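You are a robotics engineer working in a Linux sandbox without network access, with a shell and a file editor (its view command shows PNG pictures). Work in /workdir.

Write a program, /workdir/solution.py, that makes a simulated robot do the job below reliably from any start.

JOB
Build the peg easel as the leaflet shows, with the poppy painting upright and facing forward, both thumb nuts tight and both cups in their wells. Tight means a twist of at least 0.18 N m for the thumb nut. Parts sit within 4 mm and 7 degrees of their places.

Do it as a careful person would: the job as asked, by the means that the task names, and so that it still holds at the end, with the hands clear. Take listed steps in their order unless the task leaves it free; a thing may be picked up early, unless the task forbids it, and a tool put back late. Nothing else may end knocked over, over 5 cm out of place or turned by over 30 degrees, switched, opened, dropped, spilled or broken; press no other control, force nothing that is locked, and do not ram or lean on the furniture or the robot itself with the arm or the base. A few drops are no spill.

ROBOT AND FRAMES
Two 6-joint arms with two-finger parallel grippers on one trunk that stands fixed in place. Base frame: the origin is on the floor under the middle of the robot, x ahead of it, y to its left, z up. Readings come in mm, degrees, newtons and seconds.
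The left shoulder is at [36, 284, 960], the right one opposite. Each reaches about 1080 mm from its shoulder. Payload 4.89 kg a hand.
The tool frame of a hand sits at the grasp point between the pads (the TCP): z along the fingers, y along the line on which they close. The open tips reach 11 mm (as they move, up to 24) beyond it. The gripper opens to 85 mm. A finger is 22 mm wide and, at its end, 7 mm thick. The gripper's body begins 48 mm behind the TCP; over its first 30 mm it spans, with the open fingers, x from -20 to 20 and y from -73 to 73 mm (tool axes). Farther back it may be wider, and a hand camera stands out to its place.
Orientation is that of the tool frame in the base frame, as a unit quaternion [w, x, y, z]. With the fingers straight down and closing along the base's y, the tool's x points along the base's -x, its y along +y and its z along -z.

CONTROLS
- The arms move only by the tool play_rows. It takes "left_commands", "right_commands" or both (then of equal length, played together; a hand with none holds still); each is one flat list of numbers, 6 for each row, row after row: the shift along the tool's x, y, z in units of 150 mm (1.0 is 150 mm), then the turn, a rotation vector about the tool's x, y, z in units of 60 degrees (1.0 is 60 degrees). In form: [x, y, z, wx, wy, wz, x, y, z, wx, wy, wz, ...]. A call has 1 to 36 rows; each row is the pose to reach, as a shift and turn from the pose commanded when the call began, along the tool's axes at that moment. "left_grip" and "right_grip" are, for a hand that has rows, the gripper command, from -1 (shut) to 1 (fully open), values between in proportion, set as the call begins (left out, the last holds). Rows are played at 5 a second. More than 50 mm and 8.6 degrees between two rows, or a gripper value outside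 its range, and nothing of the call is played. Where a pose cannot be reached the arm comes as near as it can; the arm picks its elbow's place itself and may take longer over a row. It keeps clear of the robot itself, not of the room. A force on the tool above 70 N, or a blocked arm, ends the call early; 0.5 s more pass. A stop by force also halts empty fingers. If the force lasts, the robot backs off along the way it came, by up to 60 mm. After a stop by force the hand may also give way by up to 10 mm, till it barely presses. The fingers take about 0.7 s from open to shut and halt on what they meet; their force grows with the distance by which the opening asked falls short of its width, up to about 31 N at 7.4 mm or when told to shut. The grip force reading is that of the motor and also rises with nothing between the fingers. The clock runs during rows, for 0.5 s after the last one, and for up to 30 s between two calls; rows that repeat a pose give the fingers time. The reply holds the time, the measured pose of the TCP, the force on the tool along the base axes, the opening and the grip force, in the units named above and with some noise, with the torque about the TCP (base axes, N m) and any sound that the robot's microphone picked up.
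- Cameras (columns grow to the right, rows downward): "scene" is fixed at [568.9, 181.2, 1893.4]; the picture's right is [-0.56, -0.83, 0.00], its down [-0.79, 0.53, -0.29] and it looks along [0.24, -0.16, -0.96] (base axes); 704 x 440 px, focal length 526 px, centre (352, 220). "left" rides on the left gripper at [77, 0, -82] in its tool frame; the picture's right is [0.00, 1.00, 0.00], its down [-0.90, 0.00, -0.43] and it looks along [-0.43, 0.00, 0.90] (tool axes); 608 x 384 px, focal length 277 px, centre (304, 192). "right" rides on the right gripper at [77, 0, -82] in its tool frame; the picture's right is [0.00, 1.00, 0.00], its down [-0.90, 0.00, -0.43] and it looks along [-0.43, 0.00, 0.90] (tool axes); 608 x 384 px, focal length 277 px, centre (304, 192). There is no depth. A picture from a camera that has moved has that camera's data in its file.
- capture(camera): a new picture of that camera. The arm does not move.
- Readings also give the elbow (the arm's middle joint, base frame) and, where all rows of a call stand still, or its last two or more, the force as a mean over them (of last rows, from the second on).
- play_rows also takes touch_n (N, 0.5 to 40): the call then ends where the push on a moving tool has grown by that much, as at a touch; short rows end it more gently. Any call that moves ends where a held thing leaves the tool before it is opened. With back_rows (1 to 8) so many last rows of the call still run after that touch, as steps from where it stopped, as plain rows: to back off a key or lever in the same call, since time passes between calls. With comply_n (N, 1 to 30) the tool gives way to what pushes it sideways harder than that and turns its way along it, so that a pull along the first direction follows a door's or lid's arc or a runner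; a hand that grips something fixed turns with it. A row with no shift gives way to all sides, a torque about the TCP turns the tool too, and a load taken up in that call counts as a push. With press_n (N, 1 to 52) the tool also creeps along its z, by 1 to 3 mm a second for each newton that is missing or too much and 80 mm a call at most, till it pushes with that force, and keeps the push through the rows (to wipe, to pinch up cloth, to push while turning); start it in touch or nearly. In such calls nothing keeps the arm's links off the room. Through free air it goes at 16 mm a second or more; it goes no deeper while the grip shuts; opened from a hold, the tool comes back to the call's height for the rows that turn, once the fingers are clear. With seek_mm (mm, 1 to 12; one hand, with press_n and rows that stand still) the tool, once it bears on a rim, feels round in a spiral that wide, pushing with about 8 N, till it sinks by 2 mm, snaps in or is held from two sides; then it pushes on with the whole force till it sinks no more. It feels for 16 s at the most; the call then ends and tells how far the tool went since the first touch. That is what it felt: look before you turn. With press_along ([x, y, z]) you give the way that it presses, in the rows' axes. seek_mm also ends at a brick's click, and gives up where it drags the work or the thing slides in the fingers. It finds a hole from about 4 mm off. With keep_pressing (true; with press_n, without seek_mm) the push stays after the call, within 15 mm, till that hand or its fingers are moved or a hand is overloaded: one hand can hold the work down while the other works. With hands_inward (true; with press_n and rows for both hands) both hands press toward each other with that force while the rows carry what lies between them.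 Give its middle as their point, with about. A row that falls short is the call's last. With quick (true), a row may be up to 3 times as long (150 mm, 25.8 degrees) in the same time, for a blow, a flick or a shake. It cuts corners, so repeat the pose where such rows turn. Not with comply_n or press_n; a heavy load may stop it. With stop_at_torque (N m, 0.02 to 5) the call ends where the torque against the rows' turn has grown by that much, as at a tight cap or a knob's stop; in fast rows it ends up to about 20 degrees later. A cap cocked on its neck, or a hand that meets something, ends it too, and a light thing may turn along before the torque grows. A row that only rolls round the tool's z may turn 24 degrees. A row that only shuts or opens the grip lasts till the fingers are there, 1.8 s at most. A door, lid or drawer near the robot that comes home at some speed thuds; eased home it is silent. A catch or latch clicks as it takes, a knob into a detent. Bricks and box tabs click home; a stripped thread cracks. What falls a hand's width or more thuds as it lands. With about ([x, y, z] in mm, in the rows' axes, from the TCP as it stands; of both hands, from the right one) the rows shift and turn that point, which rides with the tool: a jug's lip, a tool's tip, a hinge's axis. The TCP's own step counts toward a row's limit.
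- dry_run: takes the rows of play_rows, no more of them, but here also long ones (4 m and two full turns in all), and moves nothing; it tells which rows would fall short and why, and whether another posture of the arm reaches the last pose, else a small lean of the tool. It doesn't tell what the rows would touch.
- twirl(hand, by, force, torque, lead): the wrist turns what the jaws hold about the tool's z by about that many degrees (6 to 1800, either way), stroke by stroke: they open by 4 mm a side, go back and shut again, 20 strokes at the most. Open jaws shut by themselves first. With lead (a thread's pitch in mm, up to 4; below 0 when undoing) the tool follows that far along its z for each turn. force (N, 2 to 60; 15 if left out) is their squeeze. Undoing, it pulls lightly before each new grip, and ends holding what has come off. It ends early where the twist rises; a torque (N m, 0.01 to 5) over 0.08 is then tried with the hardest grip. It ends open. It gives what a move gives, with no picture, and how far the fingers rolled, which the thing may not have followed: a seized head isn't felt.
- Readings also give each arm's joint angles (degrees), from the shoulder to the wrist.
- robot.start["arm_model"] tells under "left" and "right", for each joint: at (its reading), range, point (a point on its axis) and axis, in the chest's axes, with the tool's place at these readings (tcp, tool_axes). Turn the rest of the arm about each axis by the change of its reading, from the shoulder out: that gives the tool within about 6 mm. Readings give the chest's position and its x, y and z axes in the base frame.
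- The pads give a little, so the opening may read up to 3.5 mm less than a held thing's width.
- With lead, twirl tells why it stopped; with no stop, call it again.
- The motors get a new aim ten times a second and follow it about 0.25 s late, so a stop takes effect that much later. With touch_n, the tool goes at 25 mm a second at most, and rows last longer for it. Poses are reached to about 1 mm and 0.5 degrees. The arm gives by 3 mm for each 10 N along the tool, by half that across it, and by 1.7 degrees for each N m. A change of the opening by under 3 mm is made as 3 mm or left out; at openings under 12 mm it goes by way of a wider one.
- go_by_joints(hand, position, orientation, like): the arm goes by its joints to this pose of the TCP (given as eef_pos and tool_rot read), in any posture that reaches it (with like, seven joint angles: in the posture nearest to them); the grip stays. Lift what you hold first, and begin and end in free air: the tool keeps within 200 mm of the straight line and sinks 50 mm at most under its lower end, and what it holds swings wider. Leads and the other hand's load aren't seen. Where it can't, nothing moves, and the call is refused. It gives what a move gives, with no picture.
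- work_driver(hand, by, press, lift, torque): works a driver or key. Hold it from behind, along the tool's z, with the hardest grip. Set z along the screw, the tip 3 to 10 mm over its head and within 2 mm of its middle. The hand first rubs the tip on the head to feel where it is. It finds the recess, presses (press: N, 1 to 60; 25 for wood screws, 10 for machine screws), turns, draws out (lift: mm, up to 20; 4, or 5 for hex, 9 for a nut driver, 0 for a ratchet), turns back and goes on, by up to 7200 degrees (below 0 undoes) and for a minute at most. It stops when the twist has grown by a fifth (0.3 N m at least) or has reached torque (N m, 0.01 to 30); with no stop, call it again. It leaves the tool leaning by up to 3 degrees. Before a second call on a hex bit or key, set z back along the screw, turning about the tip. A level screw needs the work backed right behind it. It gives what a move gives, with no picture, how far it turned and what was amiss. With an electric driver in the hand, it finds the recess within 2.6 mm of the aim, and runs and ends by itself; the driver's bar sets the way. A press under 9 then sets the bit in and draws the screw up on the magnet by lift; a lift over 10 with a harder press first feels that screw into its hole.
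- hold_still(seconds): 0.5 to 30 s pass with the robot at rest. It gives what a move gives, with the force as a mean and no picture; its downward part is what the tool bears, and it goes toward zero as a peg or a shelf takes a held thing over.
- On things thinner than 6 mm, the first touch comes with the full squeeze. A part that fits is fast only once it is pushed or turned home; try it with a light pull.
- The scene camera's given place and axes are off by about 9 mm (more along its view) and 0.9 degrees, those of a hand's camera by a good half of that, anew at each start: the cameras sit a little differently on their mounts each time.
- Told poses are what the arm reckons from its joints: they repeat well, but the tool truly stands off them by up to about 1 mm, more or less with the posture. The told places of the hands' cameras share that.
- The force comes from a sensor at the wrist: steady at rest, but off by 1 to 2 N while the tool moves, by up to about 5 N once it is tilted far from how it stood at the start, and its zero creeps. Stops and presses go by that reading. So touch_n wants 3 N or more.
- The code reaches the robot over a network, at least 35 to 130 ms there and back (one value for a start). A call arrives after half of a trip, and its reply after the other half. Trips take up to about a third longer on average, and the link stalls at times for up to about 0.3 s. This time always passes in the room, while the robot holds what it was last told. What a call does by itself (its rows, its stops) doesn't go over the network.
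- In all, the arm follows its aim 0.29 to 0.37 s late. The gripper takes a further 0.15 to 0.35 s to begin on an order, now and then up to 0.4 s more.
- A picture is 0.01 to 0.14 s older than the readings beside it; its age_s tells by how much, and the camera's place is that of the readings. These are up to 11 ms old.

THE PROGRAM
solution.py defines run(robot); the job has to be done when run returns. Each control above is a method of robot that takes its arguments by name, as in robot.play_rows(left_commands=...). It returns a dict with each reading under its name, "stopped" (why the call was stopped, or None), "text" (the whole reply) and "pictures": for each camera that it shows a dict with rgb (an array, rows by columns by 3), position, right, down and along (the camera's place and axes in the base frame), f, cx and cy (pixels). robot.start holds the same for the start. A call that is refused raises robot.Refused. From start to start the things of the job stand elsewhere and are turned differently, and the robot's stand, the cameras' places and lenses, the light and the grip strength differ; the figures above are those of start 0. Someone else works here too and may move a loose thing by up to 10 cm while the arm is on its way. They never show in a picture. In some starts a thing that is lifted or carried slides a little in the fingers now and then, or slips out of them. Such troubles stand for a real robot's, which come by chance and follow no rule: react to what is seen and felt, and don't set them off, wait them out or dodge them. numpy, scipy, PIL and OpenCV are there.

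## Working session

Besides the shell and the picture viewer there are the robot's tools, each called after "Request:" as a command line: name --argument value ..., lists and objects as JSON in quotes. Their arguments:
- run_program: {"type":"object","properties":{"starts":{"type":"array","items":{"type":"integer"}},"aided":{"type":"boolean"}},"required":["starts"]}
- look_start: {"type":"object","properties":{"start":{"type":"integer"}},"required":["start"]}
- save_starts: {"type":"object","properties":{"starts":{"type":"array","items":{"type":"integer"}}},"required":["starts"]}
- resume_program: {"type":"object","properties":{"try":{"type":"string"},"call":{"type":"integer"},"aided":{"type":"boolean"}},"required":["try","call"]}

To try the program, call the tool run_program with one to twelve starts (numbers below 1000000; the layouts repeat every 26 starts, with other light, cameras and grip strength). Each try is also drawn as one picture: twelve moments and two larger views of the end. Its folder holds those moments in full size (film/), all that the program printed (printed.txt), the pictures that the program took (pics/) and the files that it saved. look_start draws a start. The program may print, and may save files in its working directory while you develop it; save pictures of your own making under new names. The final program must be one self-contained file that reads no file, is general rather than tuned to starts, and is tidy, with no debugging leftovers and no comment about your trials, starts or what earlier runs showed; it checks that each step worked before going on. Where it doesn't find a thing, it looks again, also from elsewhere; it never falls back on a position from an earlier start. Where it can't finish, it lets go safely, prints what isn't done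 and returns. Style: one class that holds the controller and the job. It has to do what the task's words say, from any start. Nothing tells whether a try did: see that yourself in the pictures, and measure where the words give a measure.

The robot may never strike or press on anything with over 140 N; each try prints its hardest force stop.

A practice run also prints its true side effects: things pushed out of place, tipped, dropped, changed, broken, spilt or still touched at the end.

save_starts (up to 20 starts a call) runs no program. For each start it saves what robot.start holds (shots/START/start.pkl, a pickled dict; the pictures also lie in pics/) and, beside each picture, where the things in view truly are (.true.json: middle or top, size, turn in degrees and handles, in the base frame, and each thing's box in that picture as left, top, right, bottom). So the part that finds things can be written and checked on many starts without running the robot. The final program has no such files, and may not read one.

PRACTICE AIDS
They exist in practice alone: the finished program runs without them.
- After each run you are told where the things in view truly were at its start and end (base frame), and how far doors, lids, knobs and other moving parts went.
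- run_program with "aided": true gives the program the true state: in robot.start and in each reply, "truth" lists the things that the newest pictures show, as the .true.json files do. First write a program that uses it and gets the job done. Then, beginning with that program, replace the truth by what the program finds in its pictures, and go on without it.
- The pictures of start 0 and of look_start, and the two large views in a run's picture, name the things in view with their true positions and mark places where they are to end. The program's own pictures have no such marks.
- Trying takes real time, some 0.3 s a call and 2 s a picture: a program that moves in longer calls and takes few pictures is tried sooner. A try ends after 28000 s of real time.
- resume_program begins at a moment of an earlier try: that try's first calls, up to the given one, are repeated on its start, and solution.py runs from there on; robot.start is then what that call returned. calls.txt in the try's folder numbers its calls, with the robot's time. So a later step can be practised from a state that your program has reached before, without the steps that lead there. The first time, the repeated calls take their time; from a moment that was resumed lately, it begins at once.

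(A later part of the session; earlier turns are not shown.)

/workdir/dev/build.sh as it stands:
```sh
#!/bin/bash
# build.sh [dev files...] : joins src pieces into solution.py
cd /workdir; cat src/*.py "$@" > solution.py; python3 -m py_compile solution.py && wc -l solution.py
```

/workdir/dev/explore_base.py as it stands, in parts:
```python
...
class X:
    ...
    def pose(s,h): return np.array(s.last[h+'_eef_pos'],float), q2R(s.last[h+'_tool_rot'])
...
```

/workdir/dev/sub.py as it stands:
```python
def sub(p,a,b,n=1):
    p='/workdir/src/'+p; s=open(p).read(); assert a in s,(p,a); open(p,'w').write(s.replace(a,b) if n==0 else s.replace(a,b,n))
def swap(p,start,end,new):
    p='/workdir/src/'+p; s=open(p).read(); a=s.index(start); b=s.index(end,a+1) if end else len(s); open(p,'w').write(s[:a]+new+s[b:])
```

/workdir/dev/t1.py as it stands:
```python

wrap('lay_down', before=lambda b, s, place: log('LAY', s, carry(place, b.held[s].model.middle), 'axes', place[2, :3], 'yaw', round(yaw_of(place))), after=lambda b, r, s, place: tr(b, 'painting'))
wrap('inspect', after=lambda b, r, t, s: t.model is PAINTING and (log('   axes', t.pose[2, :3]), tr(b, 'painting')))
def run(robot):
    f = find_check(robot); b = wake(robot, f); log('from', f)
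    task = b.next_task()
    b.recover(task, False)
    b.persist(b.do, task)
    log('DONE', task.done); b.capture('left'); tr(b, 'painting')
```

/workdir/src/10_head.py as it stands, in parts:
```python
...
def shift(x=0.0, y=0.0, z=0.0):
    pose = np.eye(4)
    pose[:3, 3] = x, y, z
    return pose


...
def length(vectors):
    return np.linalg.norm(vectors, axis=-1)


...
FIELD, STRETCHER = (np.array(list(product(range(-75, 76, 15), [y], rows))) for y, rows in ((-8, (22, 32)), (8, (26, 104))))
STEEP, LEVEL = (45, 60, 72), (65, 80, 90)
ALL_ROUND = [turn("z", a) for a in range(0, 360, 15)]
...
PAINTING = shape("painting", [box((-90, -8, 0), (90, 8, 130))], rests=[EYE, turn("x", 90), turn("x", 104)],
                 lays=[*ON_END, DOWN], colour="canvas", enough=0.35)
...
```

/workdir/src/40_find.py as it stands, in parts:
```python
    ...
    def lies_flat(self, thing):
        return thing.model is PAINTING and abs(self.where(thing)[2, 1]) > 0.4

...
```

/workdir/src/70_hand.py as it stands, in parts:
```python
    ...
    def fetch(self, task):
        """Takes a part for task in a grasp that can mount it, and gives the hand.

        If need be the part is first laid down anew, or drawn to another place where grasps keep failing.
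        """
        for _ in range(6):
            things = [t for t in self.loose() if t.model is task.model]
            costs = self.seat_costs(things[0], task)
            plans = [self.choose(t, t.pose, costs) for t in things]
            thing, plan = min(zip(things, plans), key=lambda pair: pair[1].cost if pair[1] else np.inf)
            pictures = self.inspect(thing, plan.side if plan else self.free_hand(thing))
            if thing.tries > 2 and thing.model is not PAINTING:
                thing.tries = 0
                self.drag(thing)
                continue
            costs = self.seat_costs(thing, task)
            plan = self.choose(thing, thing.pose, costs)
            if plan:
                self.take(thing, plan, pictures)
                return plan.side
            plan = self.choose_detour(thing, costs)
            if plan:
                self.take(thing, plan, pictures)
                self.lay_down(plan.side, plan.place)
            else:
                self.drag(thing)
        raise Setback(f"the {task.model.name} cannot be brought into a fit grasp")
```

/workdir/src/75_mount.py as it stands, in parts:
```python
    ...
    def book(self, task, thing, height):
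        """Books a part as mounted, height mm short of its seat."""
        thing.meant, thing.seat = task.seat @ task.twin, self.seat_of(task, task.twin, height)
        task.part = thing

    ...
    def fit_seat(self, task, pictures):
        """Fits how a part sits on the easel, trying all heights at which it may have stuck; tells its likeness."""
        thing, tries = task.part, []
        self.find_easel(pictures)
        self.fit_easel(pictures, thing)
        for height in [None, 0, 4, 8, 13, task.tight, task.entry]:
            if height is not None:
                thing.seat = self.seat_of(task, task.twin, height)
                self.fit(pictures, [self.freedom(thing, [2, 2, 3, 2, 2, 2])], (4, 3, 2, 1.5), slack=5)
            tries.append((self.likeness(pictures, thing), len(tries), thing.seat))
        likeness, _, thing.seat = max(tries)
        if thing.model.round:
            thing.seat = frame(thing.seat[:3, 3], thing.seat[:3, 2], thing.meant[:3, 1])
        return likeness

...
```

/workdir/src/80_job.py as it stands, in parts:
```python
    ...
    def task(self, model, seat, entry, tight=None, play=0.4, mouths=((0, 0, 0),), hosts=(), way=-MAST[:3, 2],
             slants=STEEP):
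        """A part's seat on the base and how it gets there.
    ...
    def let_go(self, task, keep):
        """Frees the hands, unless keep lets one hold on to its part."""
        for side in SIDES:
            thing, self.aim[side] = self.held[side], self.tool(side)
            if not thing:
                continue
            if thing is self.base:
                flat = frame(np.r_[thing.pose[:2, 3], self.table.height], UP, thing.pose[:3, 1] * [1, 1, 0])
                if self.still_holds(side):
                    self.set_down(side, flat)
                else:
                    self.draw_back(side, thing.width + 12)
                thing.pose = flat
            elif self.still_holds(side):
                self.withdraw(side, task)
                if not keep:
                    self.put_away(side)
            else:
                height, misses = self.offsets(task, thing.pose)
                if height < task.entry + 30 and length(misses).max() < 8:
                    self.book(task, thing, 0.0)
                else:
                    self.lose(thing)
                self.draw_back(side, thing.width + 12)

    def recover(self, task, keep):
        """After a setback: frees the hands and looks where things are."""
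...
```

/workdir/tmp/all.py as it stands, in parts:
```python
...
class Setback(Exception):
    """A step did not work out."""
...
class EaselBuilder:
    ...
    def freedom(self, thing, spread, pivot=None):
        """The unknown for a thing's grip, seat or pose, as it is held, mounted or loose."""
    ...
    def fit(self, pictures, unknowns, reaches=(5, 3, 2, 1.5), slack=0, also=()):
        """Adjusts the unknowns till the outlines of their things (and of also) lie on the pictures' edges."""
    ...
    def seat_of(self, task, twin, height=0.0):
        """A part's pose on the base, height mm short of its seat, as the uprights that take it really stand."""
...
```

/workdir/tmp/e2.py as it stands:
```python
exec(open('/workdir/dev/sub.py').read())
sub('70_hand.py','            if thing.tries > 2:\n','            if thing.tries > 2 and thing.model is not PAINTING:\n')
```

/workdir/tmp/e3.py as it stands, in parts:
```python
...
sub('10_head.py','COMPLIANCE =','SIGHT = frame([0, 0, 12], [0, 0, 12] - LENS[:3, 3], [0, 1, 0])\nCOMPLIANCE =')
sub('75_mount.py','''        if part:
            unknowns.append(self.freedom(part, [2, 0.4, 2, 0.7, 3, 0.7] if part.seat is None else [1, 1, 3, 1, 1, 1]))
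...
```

```bash
cd /workdir; for d in $(ls -d runs/* | tail -2); do echo $d; grep -E "inspect .* painting|axes|grasp|LAY|SETB|DONE|FIND|found|EXAM|grip like|last look" $d/log.txt | cut -c1-170 | head -40; done
```

```text
runs/073_start2027
[447] FIND AGAIN painting [ 815.63 -270.26  805.  ] yaw 0.0 tilt 0.0
[455]   found painting [ 813.4  -261.54  774.1 ] yaw -169.7 tilt 103.4
[460] inspect right painting [ 813.68 -261.71  774.31] yaw -169.8 tilt 103.5 like 0.97 2
[460]    axes [ 0.06  0.97 -0.23]
[460] grasp right painting cost 20.8 open 36 tip [ -2.73   6.57 119.  ] z [-0.64 -0.77  0.  ] x [ 0.77 -0.64  0.  ] DETOUR
[464]   last look painting [0.89 0.95 0.96] points 163
[469]   grip like 0.84 change [-0.62  0.19  1.43  0.58 -0.55  0.34]
[469] LAY right [ 661.24 -495.    830.  ] axes [1. 0. 0.] yaw 90
[474]   grip like 0.85 change [ 0.24 -0.61 -1.57 -0.33  0.54  0.01]
[486] inspect right painting [ 661.66 -494.8   829.62] yaw 94.2 tilt 89.8 like 0.84 3
[486]    axes [ 1. -0.  0.]
[486] grasp right painting cost 4.5 open 30 tip [-19.25   0.   118.5 ] z [-0.5   0.   -0.87] x [ 0.87  0.   -0.5 ] 
[490]   last look painting [0.43 0.91 0.86 0.68] points 94
[495]   grip like 0.35 change [-0.8  -0.2  -0.3  -0.06  0.14 -0.15]
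[500]   grip like 0.46 change [-0.51 -0.12  0.05  0.02  0.07  0.02]
[529] EXAMINED painting like 0.83 height -0.4 miss [1.5 1.2] lean 0.1 HOME
[529] DONE True
runs/074_start2022
[431] FIND AGAIN painting [749.85  10.22 805.  ] yaw 0.0 tilt 0.0
[472]   found painting [ 908.34 -238.8   777.41] yaw 50.0 tilt 89.9
[477] inspect right painting [ 908.3  -238.88  776.99] yaw 50.1 tilt 90.1 like 0.97 2
[477]    axes [-0.  1. -0.]
[477] grasp right painting cost 20.5 open 36 tip [ 2.73  6.57 11.  ] z [ 0.64 -0.77  0.  ] x [-0.77 -0.64  0.  ] DETOUR
[482]   last look painting [0.94 0.96 0.94] points 154
[487]   grip like 0.86 change [-0.24  0.21  0.32  0.23  0.24  0.15]
[487] LAY right [ 705.32 -450.    830.  ] axes [-1.  0.  0.] yaw 135
[490]   grip like 0.83 change [-0.01 -0.11 -0.08 -0.04  0.04  0.08]
[501] inspect right painting [ 705.83 -449.62  829.73] yaw -69.5 tilt 90.2 like 0.86 3
[501]    axes [ 1. -0. -0.]
[501] grasp right painting cost 20.0 open 30 tip [67.93  0.   22.22] z [-0.71  0.    0.71] x [-0.71 -0.   -0.71] DETOUR
[505]   last look painting [0.48 0.84 0.87 0.83] points 154
[510]   grip like 0.46 change [-2.75  0.1   1.82  0.07  0.34  0.  ]
[510] LAY right [ 705.32 -495.    830.  ] axes [1. 0. 0.] yaw 90
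[512]   grip like 0.47 change [ 1.46 -0.07 -1.12 -0.01  0.11 -0.03]
[525] inspect right painting [ 705.33 -491.46  829.53] yaw -179.1 tilt 90.0 like 0.6 3
[525]    axes [ 1. -0. -0.]
[525] grasp right painting cost 16.0 open 30 tip [ 67.93   0.   107.78] z [-0.71  0.   -0.71] x [ 0.71  0.   -0.71] DETOUR
[530]   last look painting [0.49 0.84 0.47 0.32] points 155
[535]   grip like 0.48 change [-0.29  0.1   0.01 -0.14  0.23  0.08]
[535] LAY right [ 750.32 -450.    805.  ] axes [0. 0. 1.] yaw 180
[538]   grip like 0.34 change [-1.61 -0.18  1.42  0.    1.31 -0.09]
[551] inspect right painting [ 745.57 -449.98  805.06] yaw 180.0 tilt 0.0 like 0.88 3
[551]    axes [-0.  0.  1.]
[551] grasp right painting cost 1.1 open 30 tip [  0.   0. 113.] z [ 0.  0. -1.] x [1. 0. 0.] 
[555]   last look painting [0.48 0.88 0.84 0.89] points 96
[560]   grip like 0.44 change [0.4  0.2  1.71 0.03 0.33 0.14]
[563]   grip like 0.45 change [ 0.1  -0.39  1.44 -0.07  1.01  0.12]
[589] EXAMINED painting like 0.85 height 0.2 miss [2.1 2.4] lean 1.0 HOME
[589] DONE True
```

```bash
cd /workdir; python3 - <<'E'
exec(open('dev/sub.py').read())
swap('75_mount.py','''        for height in [None, 0, 4, 8, 13, task.tight, task.entry]:''','''                self.fit(pictures, [self.freedom(thing, [2, 2, 3''','''        starts = [self.seat_of(task, task.twin, height) for height in (0, 4, 8, 13, task.tight, task.entry)]
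        starts += [starts[0] @ shift(aside) for aside in range(-66, 67, 12) if thing.model is PAINTING]
        for start in [None, *starts]:
            if start is not None:
                thing.seat = start
''')
sub('75_mount.py','''trying all heights at which it may have stuck;''','''trying all places at which it may have stuck;''')
sub('80_job.py','''                if height < task.entry + 30 and length(misses).max() < 8:
''','''                above, aside = (130, 70) if thing.model is PAINTING else (30, 8)
                if height < task.entry + above and length(misses).max() < aside:
''')
sub('70_hand.py','''            if thing.tries > 2 and''','''            if self.lies_flat(thing) and thing.pose[2, 1] < 0:
                raise Setback("the painting lies face up, and no grasp can take it")
            if thing.tries > 2 and''')
E
python3 - <<'E'
s=open('/workdir/dev/t1.py').read()
s=s.replace("    b.recover(task, False)\n","    if '069' in f: b.book(task, b.lost.pop(), 0.0)\n    b.recover(task, False)\n")
open('/workdir/dev/t1.py','w').write(s)
E
awk 'length>120 {print FILENAME": "$0}' src/*.py; dev/build.sh dev/trace.py dev/tx.py dev/t1.py
```

```text
src/10_head.py: FIELD, STRETCHER = (np.array(list(product(range(-75, 76, 15), [y], rows))) for y, rows in ((-8, (22, 32)), (8, (26, 104))))
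2693 solution.py
```

Request:
resume_program --try "069_start2025" --call 450 --aided true

```text
start 2025: the program crashed; ended at 996 s after 0 calls; force stops 0; side effects: none; picture: runs/075_start2025/film.png
truly, at the start (base frame, mm): easel base middle [882.0, 56.0, 770.0], turned -93.0 degrees; easel upright middle [813.0, 305.0, 754.0], turned -90.0 degrees; easel peg middle [797.0, 482.0, 762.0], turned -36.0 degrees; dipper cup middle [676.0, 370.0, 761.0], turned -21.0 degrees; easel upright middle [813.0, 249.0, 754.0], turned -90.0 degrees; easel peg middle [737.0, 486.0, 762.0], turned 52.0 degrees; dipper cup middle [652.0, -298.0, 759.0], turned 146.0 degrees; canvas ledge middle [810.0, -116.0, 760.0], turned 0.0 degrees; poppy field painting middle [810.0, -300.0, 811.0], turned -180.0 degrees; top canvas holder middle [841.0, -232.0, 757.0], turned 5.0 degrees; head rail middle [845.0, 346.0, 754.0], turned -1.0 degrees; thumb nut middle [889.0, 397.0, 753.0], turned -51.0 degrees; thumb nut middle [809.0, 392.0, 753.0], turned 8.0 degrees; ledge parts board middle [810.0, -205.0, 753.0], turned -90.0 degrees; upright parts board middle [810.0, 345.0, 758.0], turned -90.0 degrees
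truly, at the end (base frame, mm): easel base middle [760.0, 88.0, 770.0], turned 98.0 degrees; easel upright middle [732.0, 24.0, 892.0], turned 98.0 degrees; dipper cup middle [676.0, 370.0, 761.0], turned -21.0 degrees; easel upright middle [717.0, 143.0, 892.0], turned 98.0 degrees; dipper cup middle [652.0, -298.0, 759.0], turned 146.0 degrees; canvas ledge middle [747.0, 87.0, 838.0], turned 98.0 degrees; poppy field painting middle [743.0, 49.0, 908.0], turned 96.0 degrees; top canvas holder middle [841.0, -232.0, 757.0], turned 5.0 degrees; head rail middle [845.0, 346.0, 754.0], turned -1.0 degrees; thumb nut middle [889.0, 397.0, 753.0], turned -50.0 degrees; thumb nut middle [809.0, 392.0, 753.0], turned 8.0 degrees; upright parts board middle [810.0, 345.0, 758.0], turned -90.0 degrees; ledge parts board middle [810.0, -205.0, 753.0], turned -90.0 degrees
Traceback (most recent call last):
  File "solution.py", line 2690, in run
    if '069' in f: b.book(task, b.lost.pop(), 0.0)
                                ~~~~~~~~~~^^
IndexError: pop from empty list
```

Request:
resume_program --try "066_start2020" --call 472 --aided true

```text
start 2020: the program ran to its end; ended at 1336 s after 121 calls; force stops 0; side effects: none; picture: runs/076_start2020/film.png
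truly, at the start (base frame, mm): easel base middle [929.0, -140.0, 770.0], turned 7.0 degrees; easel upright middle [913.0, 105.0, 754.0], turned -90.0 degrees; easel peg middle [771.0, 232.0, 754.0], turned 118.0 degrees; dipper cup middle [764.0, 165.0, 761.0], turned 94.0 degrees; easel upright middle [913.0, 49.0, 754.0], turned -90.0 degrees; easel peg middle [926.0, 210.0, 754.0], turned 174.0 degrees; dipper cup middle [802.0, -384.0, 761.0], turned -114.0 degrees; canvas ledge middle [910.0, -316.0, 760.0], turned 0.0 degrees; poppy field painting middle [910.0, -500.0, 811.0], turned 180.0 degrees; top canvas holder middle [955.0, -406.0, 757.0], turned 0.0 degrees; head rail middle [950.0, 165.0, 754.0], turned 0.0 degrees; thumb nut middle [787.0, 290.0, 747.0], turned 28.0 degrees; thumb nut middle [850.0, 237.0, 753.0], turned 79.0 degrees; ledge parts board middle [910.0, -405.0, 753.0], turned -90.0 degrees
truly, at the end (base frame, mm): easel base middle [829.0, -114.0, 770.0], turned 77.0 degrees; easel upright middle [808.0, -47.0, 892.0], turned 77.0 degrees; dipper cup middle [764.0, 165.0, 761.0], turned 95.0 degrees; easel upright middle [780.0, -164.0, 892.0], turned 77.0 degrees; dipper cup middle [802.0, -384.0, 761.0], turned -114.0 degrees; canvas ledge middle [816.0, -110.0, 838.0], turned 77.0 degrees; poppy field painting middle [807.0, -109.0, 908.0], turned 76.0 degrees; top canvas holder middle [955.0, -406.0, 757.0], turned 0.0 degrees; head rail middle [950.0, 165.0, 754.0], turned 0.0 degrees; thumb nut middle [787.0, 290.0, 747.0], turned 28.0 degrees; thumb nut middle [850.0, 237.0, 753.0], turned 79.0 degrees; upright parts board middle [910.0, 145.0, 758.0], turned -90.0 degrees; ledge parts board middle [910.0, -405.0, 753.0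], turned -90.0 degrees
```

```bash
cd /workdir; for d in $(ls -d runs/* | tail -2); do echo $d; grep -E "inspect .* painting|axes|grasp|LAY|SETB|DONE|FIND|found|EXAM|last look" $d/log.txt | cut -c1-170 | head -30; done
```

```text
runs/075_start2025
runs/076_start2020
[483] FIND AGAIN painting [ 866.47 -221.49  805.  ] yaw 0.0 tilt 0.0
[491]   found painting [ 914.75 -235.14  776.2 ] yaw 151.7 tilt 92.8
[495] inspect right painting [ 933.66 -245.54  771.43] yaw 151.8 tilt 92.8 like 0.98 2
[495]    axes [ 0.19  0.98 -0.05]
[495] grasp right painting cost 36.8 open 36 tip [-79.     6.57  67.73] z [ 0.   -0.77  0.64] x [0.   0.64 0.77] DETOUR
[501]   last look painting [0.95 0.96 0.96] points 131
[506] LAY right [ 895.62 -315.    811.  ] axes [-0.  0. -1.] yaw 0
[524] inspect right painting [ 895.37 -315.17  810.89] yaw 0.0 tilt 179.9 like 0.96 3
[524]    axes [ 0. -0. -1.]
[524] grasp right painting cost 19.8 open 30 tip [-67.93   0.    22.22] z [0.71 0.   0.71] x [-0.71  0.    0.71] DETOUR
[528]   last look painting [0.48 0.92 0.94 0.95] points 158
[533] LAY right [ 850.62 -360.    836.  ] axes [-1.  0.  0.] yaw -90
[549] inspect right painting [ 850.75 -353.58  835.74] yaw -23.6 tilt 90.0 like 0.87 3
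[549]    axes [-1.  0.  0.]
[549] grasp right painting cost 4.2 open 30 tip [ 19.25   0.   118.5 ] z [ 0.5   0.   -0.87] x [-0.87  0.   -0.5 ] 
[554]   last look painting [0.46 0.93 0.84 0.9 ] points 96
[592] EXAMINED painting like 0.83 height -0.2 miss [1.3 1.3] lean 0.3 HOME
[592] DONE True
```

```bash
cd /workdir; python3 - <<'E'
exec(open('dev/sub.py').read())
s=open('/workdir/dev/t1.py').read()
s=s.replace("    if '069' in f: b.book(task, b.lost.pop(), 0.0)\n","")
open('/workdir/dev/t1.py','w').write(s)
swap('10_head.py','FIELD, STRETCHER =','STEEP, LEVEL =','''FIELD = np.array(list(product(range(-75, 76, 15), [-8], (22, 32))))
STRETCHER = np.array(list(product(range(-75, 76, 15), [8], (26, 104))))
''')
E
awk 'length>120 {print FILENAME": "$0}' src/*.py; dev/build.sh dev/trace.py dev/tx.py dev/t1.py
```

```text
2693 solution.py
```

Request:
resume_program --try "069_start2025" --call 450 --aided true

```text
start 2025: the program ran to its end; ended at 1230 s after 116 calls; force stops 0; side effects: none; picture: runs/077_start2025/film.png
truly, at the start (base frame, mm): easel base middle [882.0, 56.0, 770.0], turned -93.0 degrees; easel upright middle [813.0, 305.0, 754.0], turned -90.0 degrees; easel peg middle [797.0, 482.0, 762.0], turned -36.0 degrees; dipper cup middle [676.0, 370.0, 761.0], turned -21.0 degrees; easel upright middle [813.0, 249.0, 754.0], turned -90.0 degrees; easel peg middle [737.0, 486.0, 762.0], turned 52.0 degrees; dipper cup middle [652.0, -298.0, 759.0], turned 146.0 degrees; canvas ledge middle [810.0, -116.0, 760.0], turned 0.0 degrees; poppy field painting middle [810.0, -300.0, 811.0], turned -180.0 degrees; top canvas holder middle [841.0, -232.0, 757.0], turned 5.0 degrees; head rail middle [845.0, 346.0, 754.0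], turned -1.0 degrees; thumb nut middle [889.0, 397.0, 753.0], turned -51.0 degrees; thumb nut middle [809.0, 392.0, 753.0], turned 8.0 degrees; ledge parts board middle [810.0, -205.0, 753.0], turned -90.0 degrees; upright parts board middle [810.0, 345.0, 758.0], turned -90.0 degrees
truly, at the end (base frame, mm): easel base middle [760.0, 88.0, 770.0], turned 98.0 degrees; easel upright middle [733.0, 24.0, 892.0], turned 98.0 degrees; easel peg middle [754.0, 27.0, 815.0], turned 88.0 degrees; dipper cup middle [676.0, 370.0, 761.0], turned -21.0 degrees; easel upright middle [717.0, 143.0, 892.0], turned 98.0 degrees; easel peg middle [738.0, 146.0, 815.0], turned -91.0 degrees; canvas ledge middle [747.0, 86.0, 838.0], turned 98.0 degrees; poppy field painting middle [737.0, 86.0, 908.0], turned 98.0 degrees; top canvas holder middle [841.0, -232.0, 757.0], turned 5.0 degrees; head rail middle [845.0, 346.0, 754.0], turned -1.0 degrees; thumb nut middle [889.0, 397.0, 753.0], turned -50.0 degrees; thumb nut middle [809.0, 392.0, 753.0], turned 8.0 degrees; upright parts board middle [810.0, 345.0, 758.0], turned -90.0 degrees; ledge parts board middle [810.0, -205.0, 753.0], turned -90.0 degrees
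```

```bash
cd /workdir; for d in $(ls -d runs/* | tail -1); do echo $d; grep -E "inspect .* painting|axes|grasp|LAY|SETB|DONE|FIND|found|EXAM|last look|aligned|left " $d/log.txt | cut -c1-170 | head -30; done
```

```text
runs/077_start2025
[459] inspect left base [759.89  89.26 769.36] yaw 97.6 tilt 0.1 like 0.89 2
[468] EXAMINED painting like 0.77 height 0.1 miss [37.3 37.3] lean 0.1 not home
[468] grasp left painting cost 0.6 open 26 tip [  0.   0. 113.] z [ 0.  0. -1.] x [1. 0. 0.] 
[474]   last look painting [0.46 0.76 0.84] points 92
[499]   aligned [ 0.39  0.63  0.09  0.02  0.   -0.01]
[500]   left 3.7
[504]   left -0.4
[512] EXAMINED painting like 0.89 height 0.5 miss [2.6 3. ] lean 1.2 not home
[512] grasp left painting cost 0.6 open 26 tip [  0.   0. 113.] z [ 0.  0. -1.] x [1. 0. 0.] 
[520]   last look painting [0.48 0.94 0.83] points 84
[550]   aligned [ 0.83  0.45 -0.13  0.41 -0.12 -0.28]
[551]   left 4.2
[555]   left -0.4
[565] EXAMINED painting like 0.72 height -0.1 miss [1.4 1.4] lean 0.0 HOME
[565] DONE True
```

```bash
cd /workdir; cp -r src tmp/src_bak10; dev/build.sh dev/trace.py
```

```text
2649 solution.py
```

Request:
run_program --starts '[2031,2032,2033,2034,2035,2036,2037,2038,2039,2040,2041,2042]' --aided true

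```text
start 2031: the program ran to its end; ended at 2013 s after 998 calls; force stops 0; side effects: none; picture: runs/078_start2031/film.png
truly, at the start (base frame, mm): easel base middle [856.0, -35.0, 770.0], turned -98.0 degrees; easel upright middle [814.0, 203.0, 754.0], turned -90.0 degrees; easel peg middle [763.0, 372.0, 754.0], turned 10.0 degrees; dipper cup middle [690.0, 263.0, 761.0], turned 8.0 degrees; easel upright middle [814.0, 147.0, 754.0], turned -90.0 degrees; easel peg middle [749.0, 292.0, 754.0], turned -66.0 degrees; dipper cup middle [678.0, -322.0, 761.0], turned 93.0 degrees; canvas ledge middle [810.0, -216.0, 760.0], turned 0.0 degrees; poppy field painting middle [810.0, -400.0, 811.0], turned 180.0 degrees; top canvas holder middle [855.0, -306.0, 757.0], turned 0.0 degrees; head rail middle [867.0, 270.0, 754.0], turned 13.0 degrees; thumb nut middle [831.0, 372.0, 753.0], turned 113.0 degrees; thumb nut middle [717.0, 353.0, 753.0], turned 19.0 degrees; upright parts board middle [811.0, 243.0, 758.0], turned -90.0 degrees
truly, at the end (base frame, mm): easel base middle [758.0, -6.0, 770.0], turned 86.0 degrees; easel upright middle [726.0, 56.0, 892.0], turned 86.0 degrees; dipper cup middle [839.0, 34.0, 775.0], turned 60.0 degrees; easel upright middle [719.0, -63.0, 892.0], turned 86.0 degrees; dipper cup middle [833.0, -56.0, 775.0], turned 30.0 degrees; canvas ledge middle [745.0, -5.0, 838.0], turned 86.0 degrees; poppy field painting middle [736.0, -5.0, 908.0], turned 86.0 degrees; top canvas holder middle [716.0, -3.0, 973.0], turned 86.0 degrees; head rail middle [698.0, -3.0, 1002.0], turned -94.0 degrees; thumb nut middle [700.0, 58.0, 1017.0], turned 36.0 degrees; thumb nut middle [692.0, -62.0,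 1017.0], turned -102.0 degrees
The easel is built.

start 2032: the program ran to its end; ended at 1773 s after 884 calls; force stops 0; side effects: none; picture: runs/078_start2032/film.png
truly, at the start (base frame, mm): easel base middle [913.0, 15.0, 770.0], turned -89.0 degrees; easel upright middle [871.0, 252.0, 754.0], turned -84.0 degrees; easel peg middle [741.0, 453.0, 748.0], turned 112.0 degrees; dipper cup middle [702.0, 326.0, 759.0], turned -77.0 degrees; easel upright middle [878.0, 196.0, 754.0], turned -84.0 degrees; easel peg middle [769.0, 326.0, 754.0], turned 6.0 degrees; dipper cup middle [698.0, -335.0, 758.0], turned -55.0 degrees; canvas ledge middle [860.0, -166.0, 760.0], turned 0.0 degrees; poppy field painting middle [860.0, -350.0, 811.0], turned -180.0 degrees; top canvas holder middle [905.0, -256.0, 757.0], turned 0.0 degrees; head rail middle [919.0, 325.0, 754.0], turned 179.0 degrees; thumb nut middle [840.0, 411.0, 753.0], turned -64.0 degrees; thumb nut middle [722.0, 374.0, 753.0], turned 92.0 degrees; upright parts board middle [864.0, 292.0, 758.0], turned -84.0 degrees
truly, at the end (base frame, mm): easel base middle [798.0, 31.0, 770.0], turned 92.0 degrees; easel upright middle [761.0, 89.0, 892.0], turned 92.0 degrees; dipper cup middle [875.0, 78.0, 775.0], turned -6.0 degrees; easel upright middle [766.0, -30.0, 892.0], turned 91.0 degrees; dipper cup middle [879.0, -11.0, 775.0], turned -127.0 degrees; canvas ledge middle [785.0, 31.0, 838.0], turned 92.0 degrees; poppy field painting middle [777.0, 31.0, 908.0], turned 92.0 degrees; top canvas holder middle [757.0, 30.0, 973.0], turned 92.0 degrees; head rail middle [739.0, 28.0, 1002.0], turned 92.0 degrees; thumb nut middle [740.0, -31.0, 1017.0], turned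 180.0 degrees; thumb nut middle [735.0, 88.0, 1017.0], turned -82.0 degrees
Not done: peg

start 2033: the program ran to its end; ended at 1970 s after 958 calls; force stops 0; side effects: none; picture: runs/078_start2033/film.png
truly, at the start (base frame, mm): easel base middle [845.0, -72.0, 770.0], turned -92.0 degrees; easel upright middle [813.0, 155.0, 754.0], turned -90.0 degrees; easel peg middle [886.0, 337.0, 762.0], turned -130.0 degrees; dipper cup middle [736.0, 234.0, 761.0], turned 75.0 degrees; easel upright middle [813.0, 99.0, 754.0], turned -90.0 degrees; easel peg middle [658.0, 239.0, 749.0], turned -51.0 degrees; dipper cup middle [672.0, -380.0, 761.0], turned 176.0 degrees; canvas ledge middle [834.0, -258.0, 760.0], turned 6.0 degrees; poppy field painting middle [805.0, -443.0, 811.0], turned 177.0 degrees; top canvas holder middle [812.0, -365.0, 757.0], turned 14.0 degrees; head rail middle [850.0, 215.0, 754.0], turned 0.0 degrees; thumb nut middle [764.0, 343.0, 747.0], turned 46.0 degrees; thumb nut middle [694.0, 314.0, 753.0], turned 165.0 degrees; upright parts board middle [810.0, 195.0, 758.0], turned -90.0 degrees; ledge parts board middle [810.0, -348.0, 753.0], turned -93.0 degrees
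truly, at the end (base frame, mm): easel base middle [757.0, -60.0, 770.0], turned 81.0 degrees; easel upright middle [730.0, 4.0, 892.0], turned 81.0 degrees; dipper cup middle [841.0, -27.0, 775.0], turned -39.0 degrees; easel upright middle [712.0, -114.0, 892.0], turned 81.0 degrees; dipper cup middle [827.0, -116.0, 775.0], turned 123.0 degrees; canvas ledge middle [744.0, -58.0, 838.0], turned 81.0 degrees; poppy field painting middle [734.0, -58.0, 908.0], turned 81.0 degrees; top canvas holder middle [715.0, -53.0, 973.0], turned 81.0 degrees; head rail middle [696.0, -50.0, 1002.0], turned -99.0 degrees; thumb nut middle [704.0, 8.0, 1017.0], turned -153.0 degrees; thumb nut middle [686.0, -110.0, 1017.0], turned 59.0 degrees; ledge parts board middle [810.0, -348.0, 753.0], turned -93.0 degrees
The easel is built.

start 2034: the program ran to its end; ended at 1931 s after 929 calls; force stops 0; side effects: none; picture: runs/078_start2034/film.png
truly, at the start (base frame, mm): easel base middle [866.0, -31.0, 770.0], turned 86.0 degrees; easel upright middle [813.0, 205.0, 754.0], turned -90.0 degrees; easel peg middle [659.0, 354.0, 749.0], turned -79.0 degrees; dipper cup middle [648.0, 286.0, 758.0], turned 81.0 degrees; easel upright middle [813.0, 149.0, 754.0], turned -90.0 degrees; easel peg middle [890.0, 393.0, 762.0], turned 146.0 degrees; dipper cup middle [709.0, -340.0, 761.0], turned 134.0 degrees; canvas ledge middle [810.0, -216.0, 760.0], turned 0.0 degrees; poppy field painting middle [810.0, -400.0, 811.0], turned 180.0 degrees; top canvas holder middle [855.0, -306.0, 757.0], turned 0.0 degrees; head rail middle [850.0, 265.0, 754.0], turned 0.0 degrees; thumb nut middle [803.0, 390.0, 753.0], turned 1.0 degrees; thumb nut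 middle [790.0, 313.0, 753.0], turned -125.0 degrees; ledge parts board middle [810.0, -305.0, 753.0], turned -90.0 degrees; upright parts board middle [810.0, 245.0, 758.0], turned -90.0 degrees
truly, at the end (base frame, mm): easel base middle [756.0, -4.0, 770.0], turned 86.0 degrees; easel upright middle [724.0, 58.0, 892.0], turned 86.0 degrees; dipper cup middle [838.0, 36.0, 775.0], turned 152.0 degrees; easel upright middle [717.0, -62.0, 892.0], turned 86.0 degrees; dipper cup middle [832.0, -54.0, 775.0], turned 82.0 degrees; canvas ledge middle [743.0, -3.0, 838.0], turned 87.0 degrees; poppy field painting middle [734.0, -3.0, 908.0], turned 86.0 degrees; top canvas holder middle [714.0, -2.0, 973.0], turned 86.0 degrees; head rail middle [695.0, 0.0, 1002.0], turned -94.0 degrees; thumb nut middle [698.0, 59.0, 1017.0], turned 149.0 degrees; thumb nut middle [690.0, -60.0, 1017.0], turned 121.0 degrees
Setback: the rail has left the fingers.
The easel is built.

start 2035: the program ran to its end; ended at 1799 s after 892 calls; force stops 0; side effects: none; picture: runs/078_start2035/film.png
truly, at the start (base frame, mm): easel base middle [861.0, 71.0, 770.0], turned -95.0 degrees; easel upright middle [863.0, 305.0, 754.0], turned -90.0 degrees; easel peg middle [737.0, 428.0, 754.0], turned -151.0 degrees; dipper cup middle [766.0, 382.0, 761.0], turned 77.0 degrees; easel upright middle [863.0, 249.0, 754.0], turned -90.0 degrees; easel peg middle [940.0, 481.0, 762.0], turned 79.0 degrees; dipper cup middle [794.0, -187.0, 761.0], turned -126.0 degrees; canvas ledge middle [868.0, -109.0, 760.0], turned 0.0 degrees; poppy field painting middle [866.0, -293.0, 811.0], turned 180.0 degrees; top canvas holder middle [912.0, -199.0,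 757.0], turned 0.0 degrees; head rail middle [900.0, 365.0, 754.0], turned 0.0 degrees; thumb nut middle [735.0, 480.0, 751.0], turned 173.0 degrees; thumb nut middle [841.0, 412.0, 753.0], turned -47.0 degrees; upright parts board middle [860.0, 345.0, 758.0], turned -90.0 degrees; ledge parts board middle [867.0, -198.0, 753.0], turned -90.0 degrees
truly, at the end (base frame, mm): easel base middle [797.0, 92.0, 770.0], turned 98.0 degrees; dipper cup middle [881.0, 58.0, 775.0], turned 68.0 degrees; easel upright middle [771.0, 28.0, 892.0], turned 97.0 degrees; dipper cup middle [869.0, 148.0, 775.0], turned 107.0 degrees; canvas ledge middle [785.0, 90.0, 838.0], turned 98.0 degrees; poppy field painting middle [776.0, 88.0, 908.0], turned 98.0 degrees; top canvas holder middle [757.0, 86.0, 973.0], turned 98.0 degrees; head rail middle [738.0, 83.0, 1002.0], turned -82.0 degrees; thumb nut middle [729.0, 142.0, 1017.0], turned -12.0 degrees; thumb nut middle [745.0, 24.0, 1017.0], turned -154.0 degrees
The easel is built.

start 2036: the program ran to its end; ended at 2025 s after 974 calls; force stops 0; side effects: none; picture: runs/078_start2036/film.png
truly, at the start (base frame, mm): easel base middle [819.0, -130.0, 770.0], turned -90.0 degrees; easel upright middle [816.0, 106.0, 754.0], turned -84.0 degrees; easel peg middle [853.0, 240.0, 772.0], turned -84.0 degrees; dipper cup middle [702.0, 160.0, 761.0], turned -84.0 degrees; easel upright middle [821.0, 50.0, 754.0], turned -84.0 degrees; easel peg middle [802.0, 224.0, 754.0], turned -97.0 degrees; dipper cup middle [657.0, -403.0, 761.0], turned -136.0 degrees; canvas ledge middle [786.0, -305.0, 760.0], turned 3.0 degrees; poppy field painting middle [797.0, -489.0, 811.0], turned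 -177.0 degrees; top canvas holder middle [836.0, -392.0, 757.0], turned 3.0 degrees; head rail middle [847.0, 169.0, 754.0], turned 6.0 degrees; thumb nut middle [813.0, 282.0, 751.0], turned 143.0 degrees; thumb nut middle [754.0, 266.0, 753.0], turned 178.0 degrees; ledge parts board middle [791.0, -394.0, 753.0], turned -87.0 degrees
truly, at the end (base frame, mm): easel base middle [758.0, -127.0, 770.0], turned 77.0 degrees; easel upright middle [710.0, -177.0, 892.0], turned 76.0 degrees; dipper cup middle [845.0, -101.0, 775.0], turned 96.0 degrees; easel upright middle [738.0, -61.0, 892.0], turned 76.0 degrees; dipper cup middle [824.0, -189.0, 775.0], turned 166.0 degrees; canvas ledge middle [745.0, -124.0, 838.0], turned 77.0 degrees; poppy field painting middle [737.0, -123.0, 908.0], turned 77.0 degrees; top canvas holder middle [719.0, -118.0, 973.0], turned 77.0 degrees; head rail middle [700.0, -114.0, 1002.0], turned -103.0 degrees; thumb nut middle [712.0, -55.0, 1017.0], turned -80.0 degrees; thumb nut middle [685.0, -171.0, 1017.0], turned 46.0 degrees; ledge parts board middle [791.0, -394.0, 753.0], turned -87.0 degrees
The easel is built.

start 2037: the program ran to its end; ended at 2051 s after 976 calls; force stops 0; side effects: none; picture: runs/078_start2037/film.png
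truly, at the start (base frame, mm): easel base middle [847.0, -71.0, 770.0], turned -91.0 degrees; easel upright middle [813.0, 155.0, 754.0], turned -90.0 degrees; easel peg middle [896.0, 334.0, 762.0], turned -146.0 degrees; dipper cup middle [705.0, 220.0, 761.0], turned -90.0 degrees; easel upright middle [813.0, 99.0, 754.0], turned -90.0 degrees; easel peg middle [893.0, 247.0, 754.0], turned -87.0 degrees; dipper cup middle [683.0, -320.0, 761.0], turned 179.0 degrees; canvas ledge middle [792.0, -252.0, 760.0], turned -1.0 degrees; poppy field painting middle [790.0, -436.0, 811.0], turned 179.0 degrees; top canvas holder middle [836.0, -342.0, 757.0], turned -1.0 degrees; head rail middle [650.0, 272.0, 752.0], turned 82.0 degrees; thumb nut middle [823.0, 253.0, 753.0], turned -112.0 degrees; thumb nut middle [843.0, 341.0, 747.0], turned -82.0 degrees; ledge parts board middle [791.0, -341.0, 753.0], turned -91.0 degrees; upright parts board middle [810.0, 195.0, 758.0], turned -90.0 degrees
truly, at the end (base frame, mm): easel base middle [754.0, -58.0, 770.0], turned 80.0 degrees; easel upright middle [729.0, 7.0, 892.0], turned 80.0 degrees; dipper cup middle [840.0, -27.0, 775.0], turned 155.0 degrees; easel upright middle [709.0, -111.0, 892.0], turned 80.0 degrees; dipper cup middle [824.0, -116.0, 775.0], turned 109.0 degrees; canvas ledge middle [741.0, -56.0, 838.0], turned 80.0 degrees; poppy field painting middle [733.0, -50.0, 908.0], turned 80.0 degrees; top canvas holder middle [713.0, -51.0, 973.0], turned 80.0 degrees; head rail middle [694.0, -48.0, 1002.0], turned -100.0 degrees; thumb nut middle [682.0, -106.0, 1017.0], turned 120.0 degrees; thumb nut middle [703.0, 11.0, 1017.0], turned 78.0 degrees; ledge parts board middle [791.0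, -341.0, 753.0], turned -91.0 degrees
The easel is built.

start 2038: the program ran to its end; ended at 1784 s after 889 calls; force stops 0; side effects: none; picture: runs/078_start2038/film.png
truly, at the start (base frame, mm): easel base middle [876.0, -24.0, 770.0], turned -4.0 degrees; easel upright middle [863.0, 205.0, 754.0], turned -90.0 degrees; easel peg middle [824.0, 331.0, 754.0], turned -88.0 degrees; dipper cup middle [713.0, 259.0, 761.0], turned -78.0 degrees; easel upright middle [863.0, 149.0, 754.0], turned -90.0 degrees; easel peg middle [883.0, 391.0, 762.0], turned 128.0 degrees; dipper cup middle [721.0, -272.0, 761.0], turned 81.0 degrees; canvas ledge middle [859.0, -198.0, 760.0], turned 2.0 degrees; poppy field painting middle [864.0, -382.0, 811.0], turned -178.0 degrees; top canvas holder middle [906.0, -287.0, 757.0], turned 2.0 degrees; head rail middle [900.0, 265.0, 754.0], turned 0.0 degrees; thumb nut middle [968.0, 384.0, 747.0], turned -79.0 degrees; thumb nut middle [760.0, 382.0, 750.0], turned 139.0 degrees
truly, at the end (base frame, mm): easel base middle [802.0, -9.0, 770.0], turned 87.0 degrees; easel upright middle [769.0, 53.0, 892.0], turned 87.0 degrees; dipper cup middle [883.0, 33.0, 775.0], turned 175.0 degrees; easel upright middle [763.0, -67.0, 892.0], turned 87.0 degrees; dipper cup middle [878.0, -58.0, 775.0], turned 18.0 degrees; canvas ledge middle [788.0, -8.0, 838.0], turned 87.0 degrees; poppy field painting middle [779.0, -8.0, 908.0], turned 87.0 degrees; top canvas holder middle [759.0, -7.0, 973.0], turned 87.0 degrees; head rail middle [741.0, -7.0, 1002.0], turned -93.0 degrees; thumb nut middle [742.0, 54.0, 1017.0], turned 176.0 degrees; thumb nut middle [736.0, -66.0, 1017.0], turned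 -64.0 degrees
The easel is built.

start 2039: the program ran to its end; ended at 1252 s after 579 calls; force stops 0; side effects: none; picture: runs/078_start2039/film.png
truly, at the start (base frame, mm): easel base middle [832.0, -27.0, 770.0], turned -90.0 degrees; easel upright middle [813.0, 205.0, 754.0], turned -90.0 degrees; easel peg middle [870.0, 305.0, 754.0], turned -79.0 degrees; dipper cup middle [690.0, 269.0, 761.0], turned -143.0 degrees; easel upright middle [813.0, 149.0, 754.0], turned -90.0 degrees; easel peg middle [845.0, 368.0, 754.0], turned -111.0 degrees; dipper cup middle [692.0, -294.0, 761.0], turned 56.0 degrees; canvas ledge middle [781.0, -213.0, 760.0], turned 6.0 degrees; poppy field painting middle [800.0, -396.0, 811.0], turned -174.0 degrees; top canvas holder middle [835.0, -298.0, 757.0], turned 6.0 degrees; head rail middle [850.0, 265.0, 754.0], turned 0.0 degrees; thumb nut middle [702.0, 327.0, 753.0], turned -106.0 degrees; thumb nut middle [915.0, 383.0, 750.0], turned -51.0 degrees; upright parts board middle [810.0, 245.0, 758.0], turned -90.0 degrees
truly, at the end (base frame, mm): easel base middle [759.0, -9.0, 770.0], turned 87.0 degrees; easel upright middle [727.0, 52.0, 892.0], turned 87.0 degrees; dipper cup middle [690.0, 269.0, 761.0], turned -143.0 degrees; easel upright middle [721.0, -68.0, 892.0], turned 87.0 degrees; dipper cup middle [692.0, -294.0, 761.0], turned 56.0 degrees; canvas ledge middle [747.0, -9.0, 838.0], turned 87.0 degrees; poppy field painting middle [800.0, -396.0, 811.0], turned -174.0 degrees; top canvas holder middle [835.0, -298.0, 757.0], turned 6.0 degrees; head rail middle [850.0, 265.0, 754.0], turned 0.0 degrees; thumb nut middle [702.0, 327.0, 753.0], turned -106.0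 degrees; thumb nut middle [915.0, 383.0, 750.0], turned -51.0 degrees; ledge parts board middle [790.0, -301.0, 753.0], turned -84.0 degrees
Setback: the painting is no longer where it was.
Setback: the painting is no longer where it was.
Setback: the painting is no longer where it was.
Setback: the painting is no longer where it was.
Setback: the painting is no longer where it was.
Setback: the painting is no longer where it was.
Setback: the painting is no longer where it was.
Setback: the painting is no longer where it was.
Cannot go on: too many setbacks.
Not done: painting, holder, rail, nut, nut, cup, cup

start 2040: the program ran to its end; ended at 2269 s after 1034 calls; force stops 0; side effects: none; picture: runs/078_start2040/film.png
truly, at the start (base frame, mm): easel base middle [876.0, -131.0, 770.0], turned 9.0 degrees; easel upright middle [926.0, 102.0, 754.0], turned -87.0 degrees; easel peg middle [920.0, 219.0, 754.0], turned -106.0 degrees; dipper cup middle [815.0, 162.0, 761.0], turned -87.0 degrees; easel upright middle [929.0, 46.0, 754.0], turned -87.0 degrees; easel peg middle [780.0, 203.0, 754.0], turned 103.0 degrees; dipper cup middle [784.0, -401.0, 761.0], turned 95.0 degrees; canvas ledge middle [920.0, -313.0, 760.0], turned 1.0 degrees; poppy field painting middle [924.0, -497.0, 811.0], turned -179.0 degrees; top canvas holder middle [920.0, -397.0, 757.0], turned -1.0 degrees; head rail middle [960.0, 164.0, 754.0], turned 3.0 degrees; thumb nut middle [797.0, 261.0, 753.0], turned 3.0 degrees; thumb nut middle [927.0, 279.0, 750.0], turned 69.0 degrees
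truly, at the end (base frame, mm): easel base middle [828.0, -119.0, 770.0], turned 76.0 degrees; easel upright middle [808.0, -53.0, 892.0], turned 76.0 degrees; dipper cup middle [915.0, -95.0, 775.0], turned 16.0 degrees; easel upright middle [780.0, -169.0, 892.0], turned 75.0 degrees; dipper cup middle [894.0, -182.0, 775.0], turned -147.0 degrees; canvas ledge middle [816.0, -117.0, 838.0], turned 76.0 degrees; poppy field painting middle [807.0, -114.0, 908.0], turned 76.0 degrees; top canvas holder middle [788.0, -109.0, 973.0], turned 76.0 degrees; head rail middle [770.0, -106.0, 1002.0], turned -103.0 degrees; thumb nut middle [755.0, -163.0, 1017.0], turned 33.0 degrees; thumb nut middle [783.0, -47.0, 1017.0], turned -136.0 degrees
Setback: the left arm was stopped: stopped in row 10 (left hand): the held thing left the tool; the commanded pose is now the measured one.
Setback: the right arm was stopped: stopped in row 6 (right hand): the held thing left the tool; the commanded pose is now the measured one.
The easel is built.

start 2041: the program ran to its end; ended at 1791 s after 891 calls; force stops 0; side effects: none; picture: runs/078_start2041/film.png
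truly, at the start (base frame, mm): easel base middle [830.0, 65.0, 770.0], turned -85.0 degrees; easel upright middle [813.0, 305.0, 754.0], turned -90.0 degrees; easel peg middle [732.0, 390.0, 754.0], turned -36.0 degrees; dipper cup middle [649.0, 430.0, 759.0], turned 38.0 degrees; easel upright middle [813.0, 249.0, 754.0], turned -90.0 degrees; easel peg middle [710.0, 473.0, 754.0], turned -17.0 degrees; dipper cup middle [661.0, -168.0, 761.0], turned -178.0 degrees; canvas ledge middle [804.0, -114.0, 760.0], turned -1.0 degrees; poppy field painting middle [800.0, -298.0, 811.0], turned 179.0 degrees; top canvas holder middle [847.0, -205.0, 757.0], turned -1.0 degrees; head rail middle [850.0, 365.0, 754.0], turned 0.0 degrees; thumb nut middle [820.0, 429.0, 753.0], turned -176.0 degrees; thumb nut middle [858.0, 491.0, 747.0], turned 138.0 degrees; upright parts board middle [810.0, 345.0, 758.0], turned -90.0 degrees; ledge parts board middle [802.0, -203.0, 753.0], turned -91.0 degrees
truly, at the end (base frame, mm): easel base middle [759.0, 92.0, 770.0], turned 98.0 degrees; dipper cup middle [831.0, 146.0, 775.0], turned 120.0 degrees; easel upright middle [732.0, 28.0, 892.0], turned 97.0 degrees; dipper cup middle [843.0, 58.0, 775.0], turned -81.0 degrees; canvas ledge middle [746.0, 90.0, 838.0], turned 98.0 degrees; poppy field painting middle [737.0, 90.0, 908.0], turned 98.0 degrees; top canvas holder middle [718.0, 86.0, 973.0], turned 98.0 degrees; head rail middle [699.0, 83.0, 1002.0], turned -82.0 degrees; thumb nut middle [706.0, 24.0, 1017.0], turned 85.0 degrees; thumb nut middle [690.0, 142.0, 1017.0], turned 136.0 degrees
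Setback: the painting has left the fingers.
The easel is built.

start 2042: the program ran to its end; ended at 1930 s after 934 calls; force stops 0; side effects: none; picture: runs/078_start2042/film.png
truly, at the start (base frame, mm): easel base middle [880.0, -30.0, 770.0], turned 83.0 degrees; easel upright middle [863.0, 205.0, 754.0], turned -90.0 degrees; easel peg middle [751.0, 393.0, 762.0], turned -162.0 degrees; dipper cup middle [779.0, 271.0, 761.0], turned 105.0 degrees; easel upright middle [863.0, 149.0, 754.0], turned -90.0 degrees; easel peg middle [797.0, 391.0, 762.0], turned -82.0 degrees; dipper cup middle [799.0, -326.0, 761.0], turned -92.0 degrees; canvas ledge middle [868.0, -214.0, 760.0], turned 1.0 degrees; poppy field painting middle [871.0, -398.0, 811.0], turned -179.0 degrees; top canvas holder middle [715.0, -173.0, 755.0], turned 93.0 degrees; head rail middle [900.0, 265.0, 754.0], turned 0.0 degrees; thumb nut middle [905.0, 385.0, 747.0], turned 151.0 degrees; thumb nut middle [968.0, 380.0, 751.0], turned 90.0 degrees
truly, at the end (base frame, mm): easel base middle [799.0, -9.0, 770.0], turned 86.0 degrees; easel upright middle [760.0, -66.0, 892.0], turned 86.0 degrees; dipper cup middle [880.0, 32.0, 775.0], turned -3.0 degrees; easel upright middle [767.0, 53.0, 892.0], turned 86.0 degrees; dipper cup middle [875.0, -59.0, 775.0], turned -96.0 degrees; canvas ledge middle [786.0, -8.0, 838.0], turned 86.0 degrees; poppy field painting middle [777.0, -8.0, 908.0], turned 86.0 degrees; top canvas holder middle [757.0, -7.0, 973.0], turned 86.0 degrees; head rail middle [738.0, -6.0, 1002.0], turned -94.0 degrees; thumb nut middle [733.0, -65.0, 1017.0], turned 122.0 degrees; thumb nut middle [741.0, 55.0, 1017.0],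 turned -89.0 degrees
Setback: the upright has left the fingers.
Setback: the upright has left the fingers.
The easel is built.
```

```bash
cd /workdir; n=$(ls -d runs/* | tail -1 | cut -c6-8); for d in runs/${n}_*; do echo "$d $(grep -h -E 'END t' $d/log.txt | cut -c1-50)"; grep -h -E "VERDICT|PRINT (Setback|Cannot|Not)|BUG" $d/log.txt | cut -c1-170 | head -8; done
```

```text
runs/078_start2031 [997] END t 2012.7 real 2657 pics 287
[997] VERDICT OK upr 1.1 | upr 0.5 | peg 0.4 | peg 0.9 | led 0.6 | pai 1.0 | hol 0.9 | rai 1.9 | nut 0.5 | nut 0.6 | cup 0.4 | cup 0.7
runs/078_start2032 [883] END t 1772.5 real 2380 pics 258
[883] PRINT Not done: peg
[883] VERDICT OK upr 0.8 | upr 1.1 | peg 1.4 | peg 1.2 | led 0.7 | pai 1.0 | hol 0.6 | rai 1.1 | nut 1.7 | nut 1.2 | cup 1.0 | cup 0.7
runs/078_start2033 [957] END t 1969.4 real 2572 pics 254
[957] VERDICT OK upr 1.8 | upr 0.9 | peg 0.7 | peg 0.5 | led 0.7 | pai 2.4 | hol 1.4 | rai 3.2 | nut 0.7 | nut 1.6 | cup 0.9 | cup 1.0
runs/078_start2034 [928] END t 1931.0 real 2516 pics 271
[501] PRINT Setback: the rail has left the fingers.
[928] VERDICT OK upr 1.1 | upr 0.7 | peg 1.0 | peg 1.3 | led 0.6 | pai 1.0 | hol 1.3 | rai 2.5 | nut 0.5 | nut 1.3 | cup 0.9 | cup 0.8
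runs/078_start2035 [891] END t 1798.7 real 2332 pics 257
[891] VERDICT OK upr 0.6 | upr 0.6 | peg 2.4 | peg 0.9 | led 0.6 | pai 1.2 | hol 1.0 | rai 1.3 | nut 0.8 | nut 1.7 | cup 0.4 | cup 0.7
runs/078_start2036 [973] END t 2025.2 real 2608 pics 274
[973] VERDICT OK upr 0.9 | upr 0.6 | peg 1.3 | peg 0.4 | led 0.9 | pai 1.0 | hol 1.3 | rai 0.9 | nut 0.9 | nut 0.8 | cup 0.6 | cup 0.4
runs/078_start2037 [975] END t 2050.5 real 2747 pics 270
[975] VERDICT FAILED upr 0.8 | upr 0.2 | peg 0.9 | peg 1.5 | led 0.7 | pai 4.3 BAD tilt 0 yaw 0 | hol 0.5 | rai 2.3 | nut 0.8 | nut 1.0 | cup 0.5 | cup 0.9
runs/078_start2038 [888] END t 1783.6 real 2313 pics 266
[888] VERDICT OK upr 1.0 | upr 0.7 | peg 0.4 | peg 1.0 | led 1.5 | pai 1.8 | hol 1.8 | rai 2.7 | nut 1.2 | nut 1.4 | cup 0.1 | cup 1.2
runs/078_start2039 [578] END t 1251.6 real 1571 pics 169
[442] PRINT Setback: the painting is no longer where it was.
[463] PRINT Setback: the painting is no longer where it was.
[482] PRINT Setback: the painting is no longer where it was.
[501] PRINT Setback: the painting is no longer where it was.
[520] PRINT Setback: the painting is no longer where it was.
[539] PRINT Setback: the painting is no longer where it was.
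[558] PRINT Setback: the painting is no longer where it was.
[577] PRINT Setback: the painting is no longer where it was.
runs/078_start2040 [1033] END t 2268.5 real 2834 pics 280
[507] PRINT Setback: the left arm was stopped: stopped in row 10 (left hand): the held thing left the tool; the commanded pose is now the measured one.
[942] PRINT Setback: the right arm was stopped: stopped in row 6 (right hand): the held thing left the tool; the commanded pose is now the measured one.
[1033] VERDICT OK upr 0.8 | upr 0.7 | peg 1.0 | peg 1.9 | led 1.1 | pai 0.7 | hol 0.4 | rai 1.6 | nut 1.6 | nut 1.3 | cup 0.8 | cup 0.7
runs/078_start2041 [890] END t 1791.1 real 2332 pics 258
[419] PRINT Setback: the painting has left the fingers.
[890] VERDICT OK upr 0.6 | upr 0.6 | peg 1.4 | peg 0.7 | led 0.7 | pai 1.4 | hol 0.5 | rai 2.1 | nut 0.2 | nut 1.0 | cup 0.4 | cup 1.6
runs/078_start2042 [933] END t 1929.6 real 2584 pics 269
[95] PRINT Setback: the upright has left the fingers.
[123] PRINT Setback: the upright has left the fingers.
[933] VERDICT OK upr 1.1 | upr 0.5 | peg 1.0 | peg 3.4 | led 0.6 | pai 1.0 | hol 1.3 | rai 2.7 | nut 0.5 | nut 0.6 | cup 0.9 | cup 1.6
```

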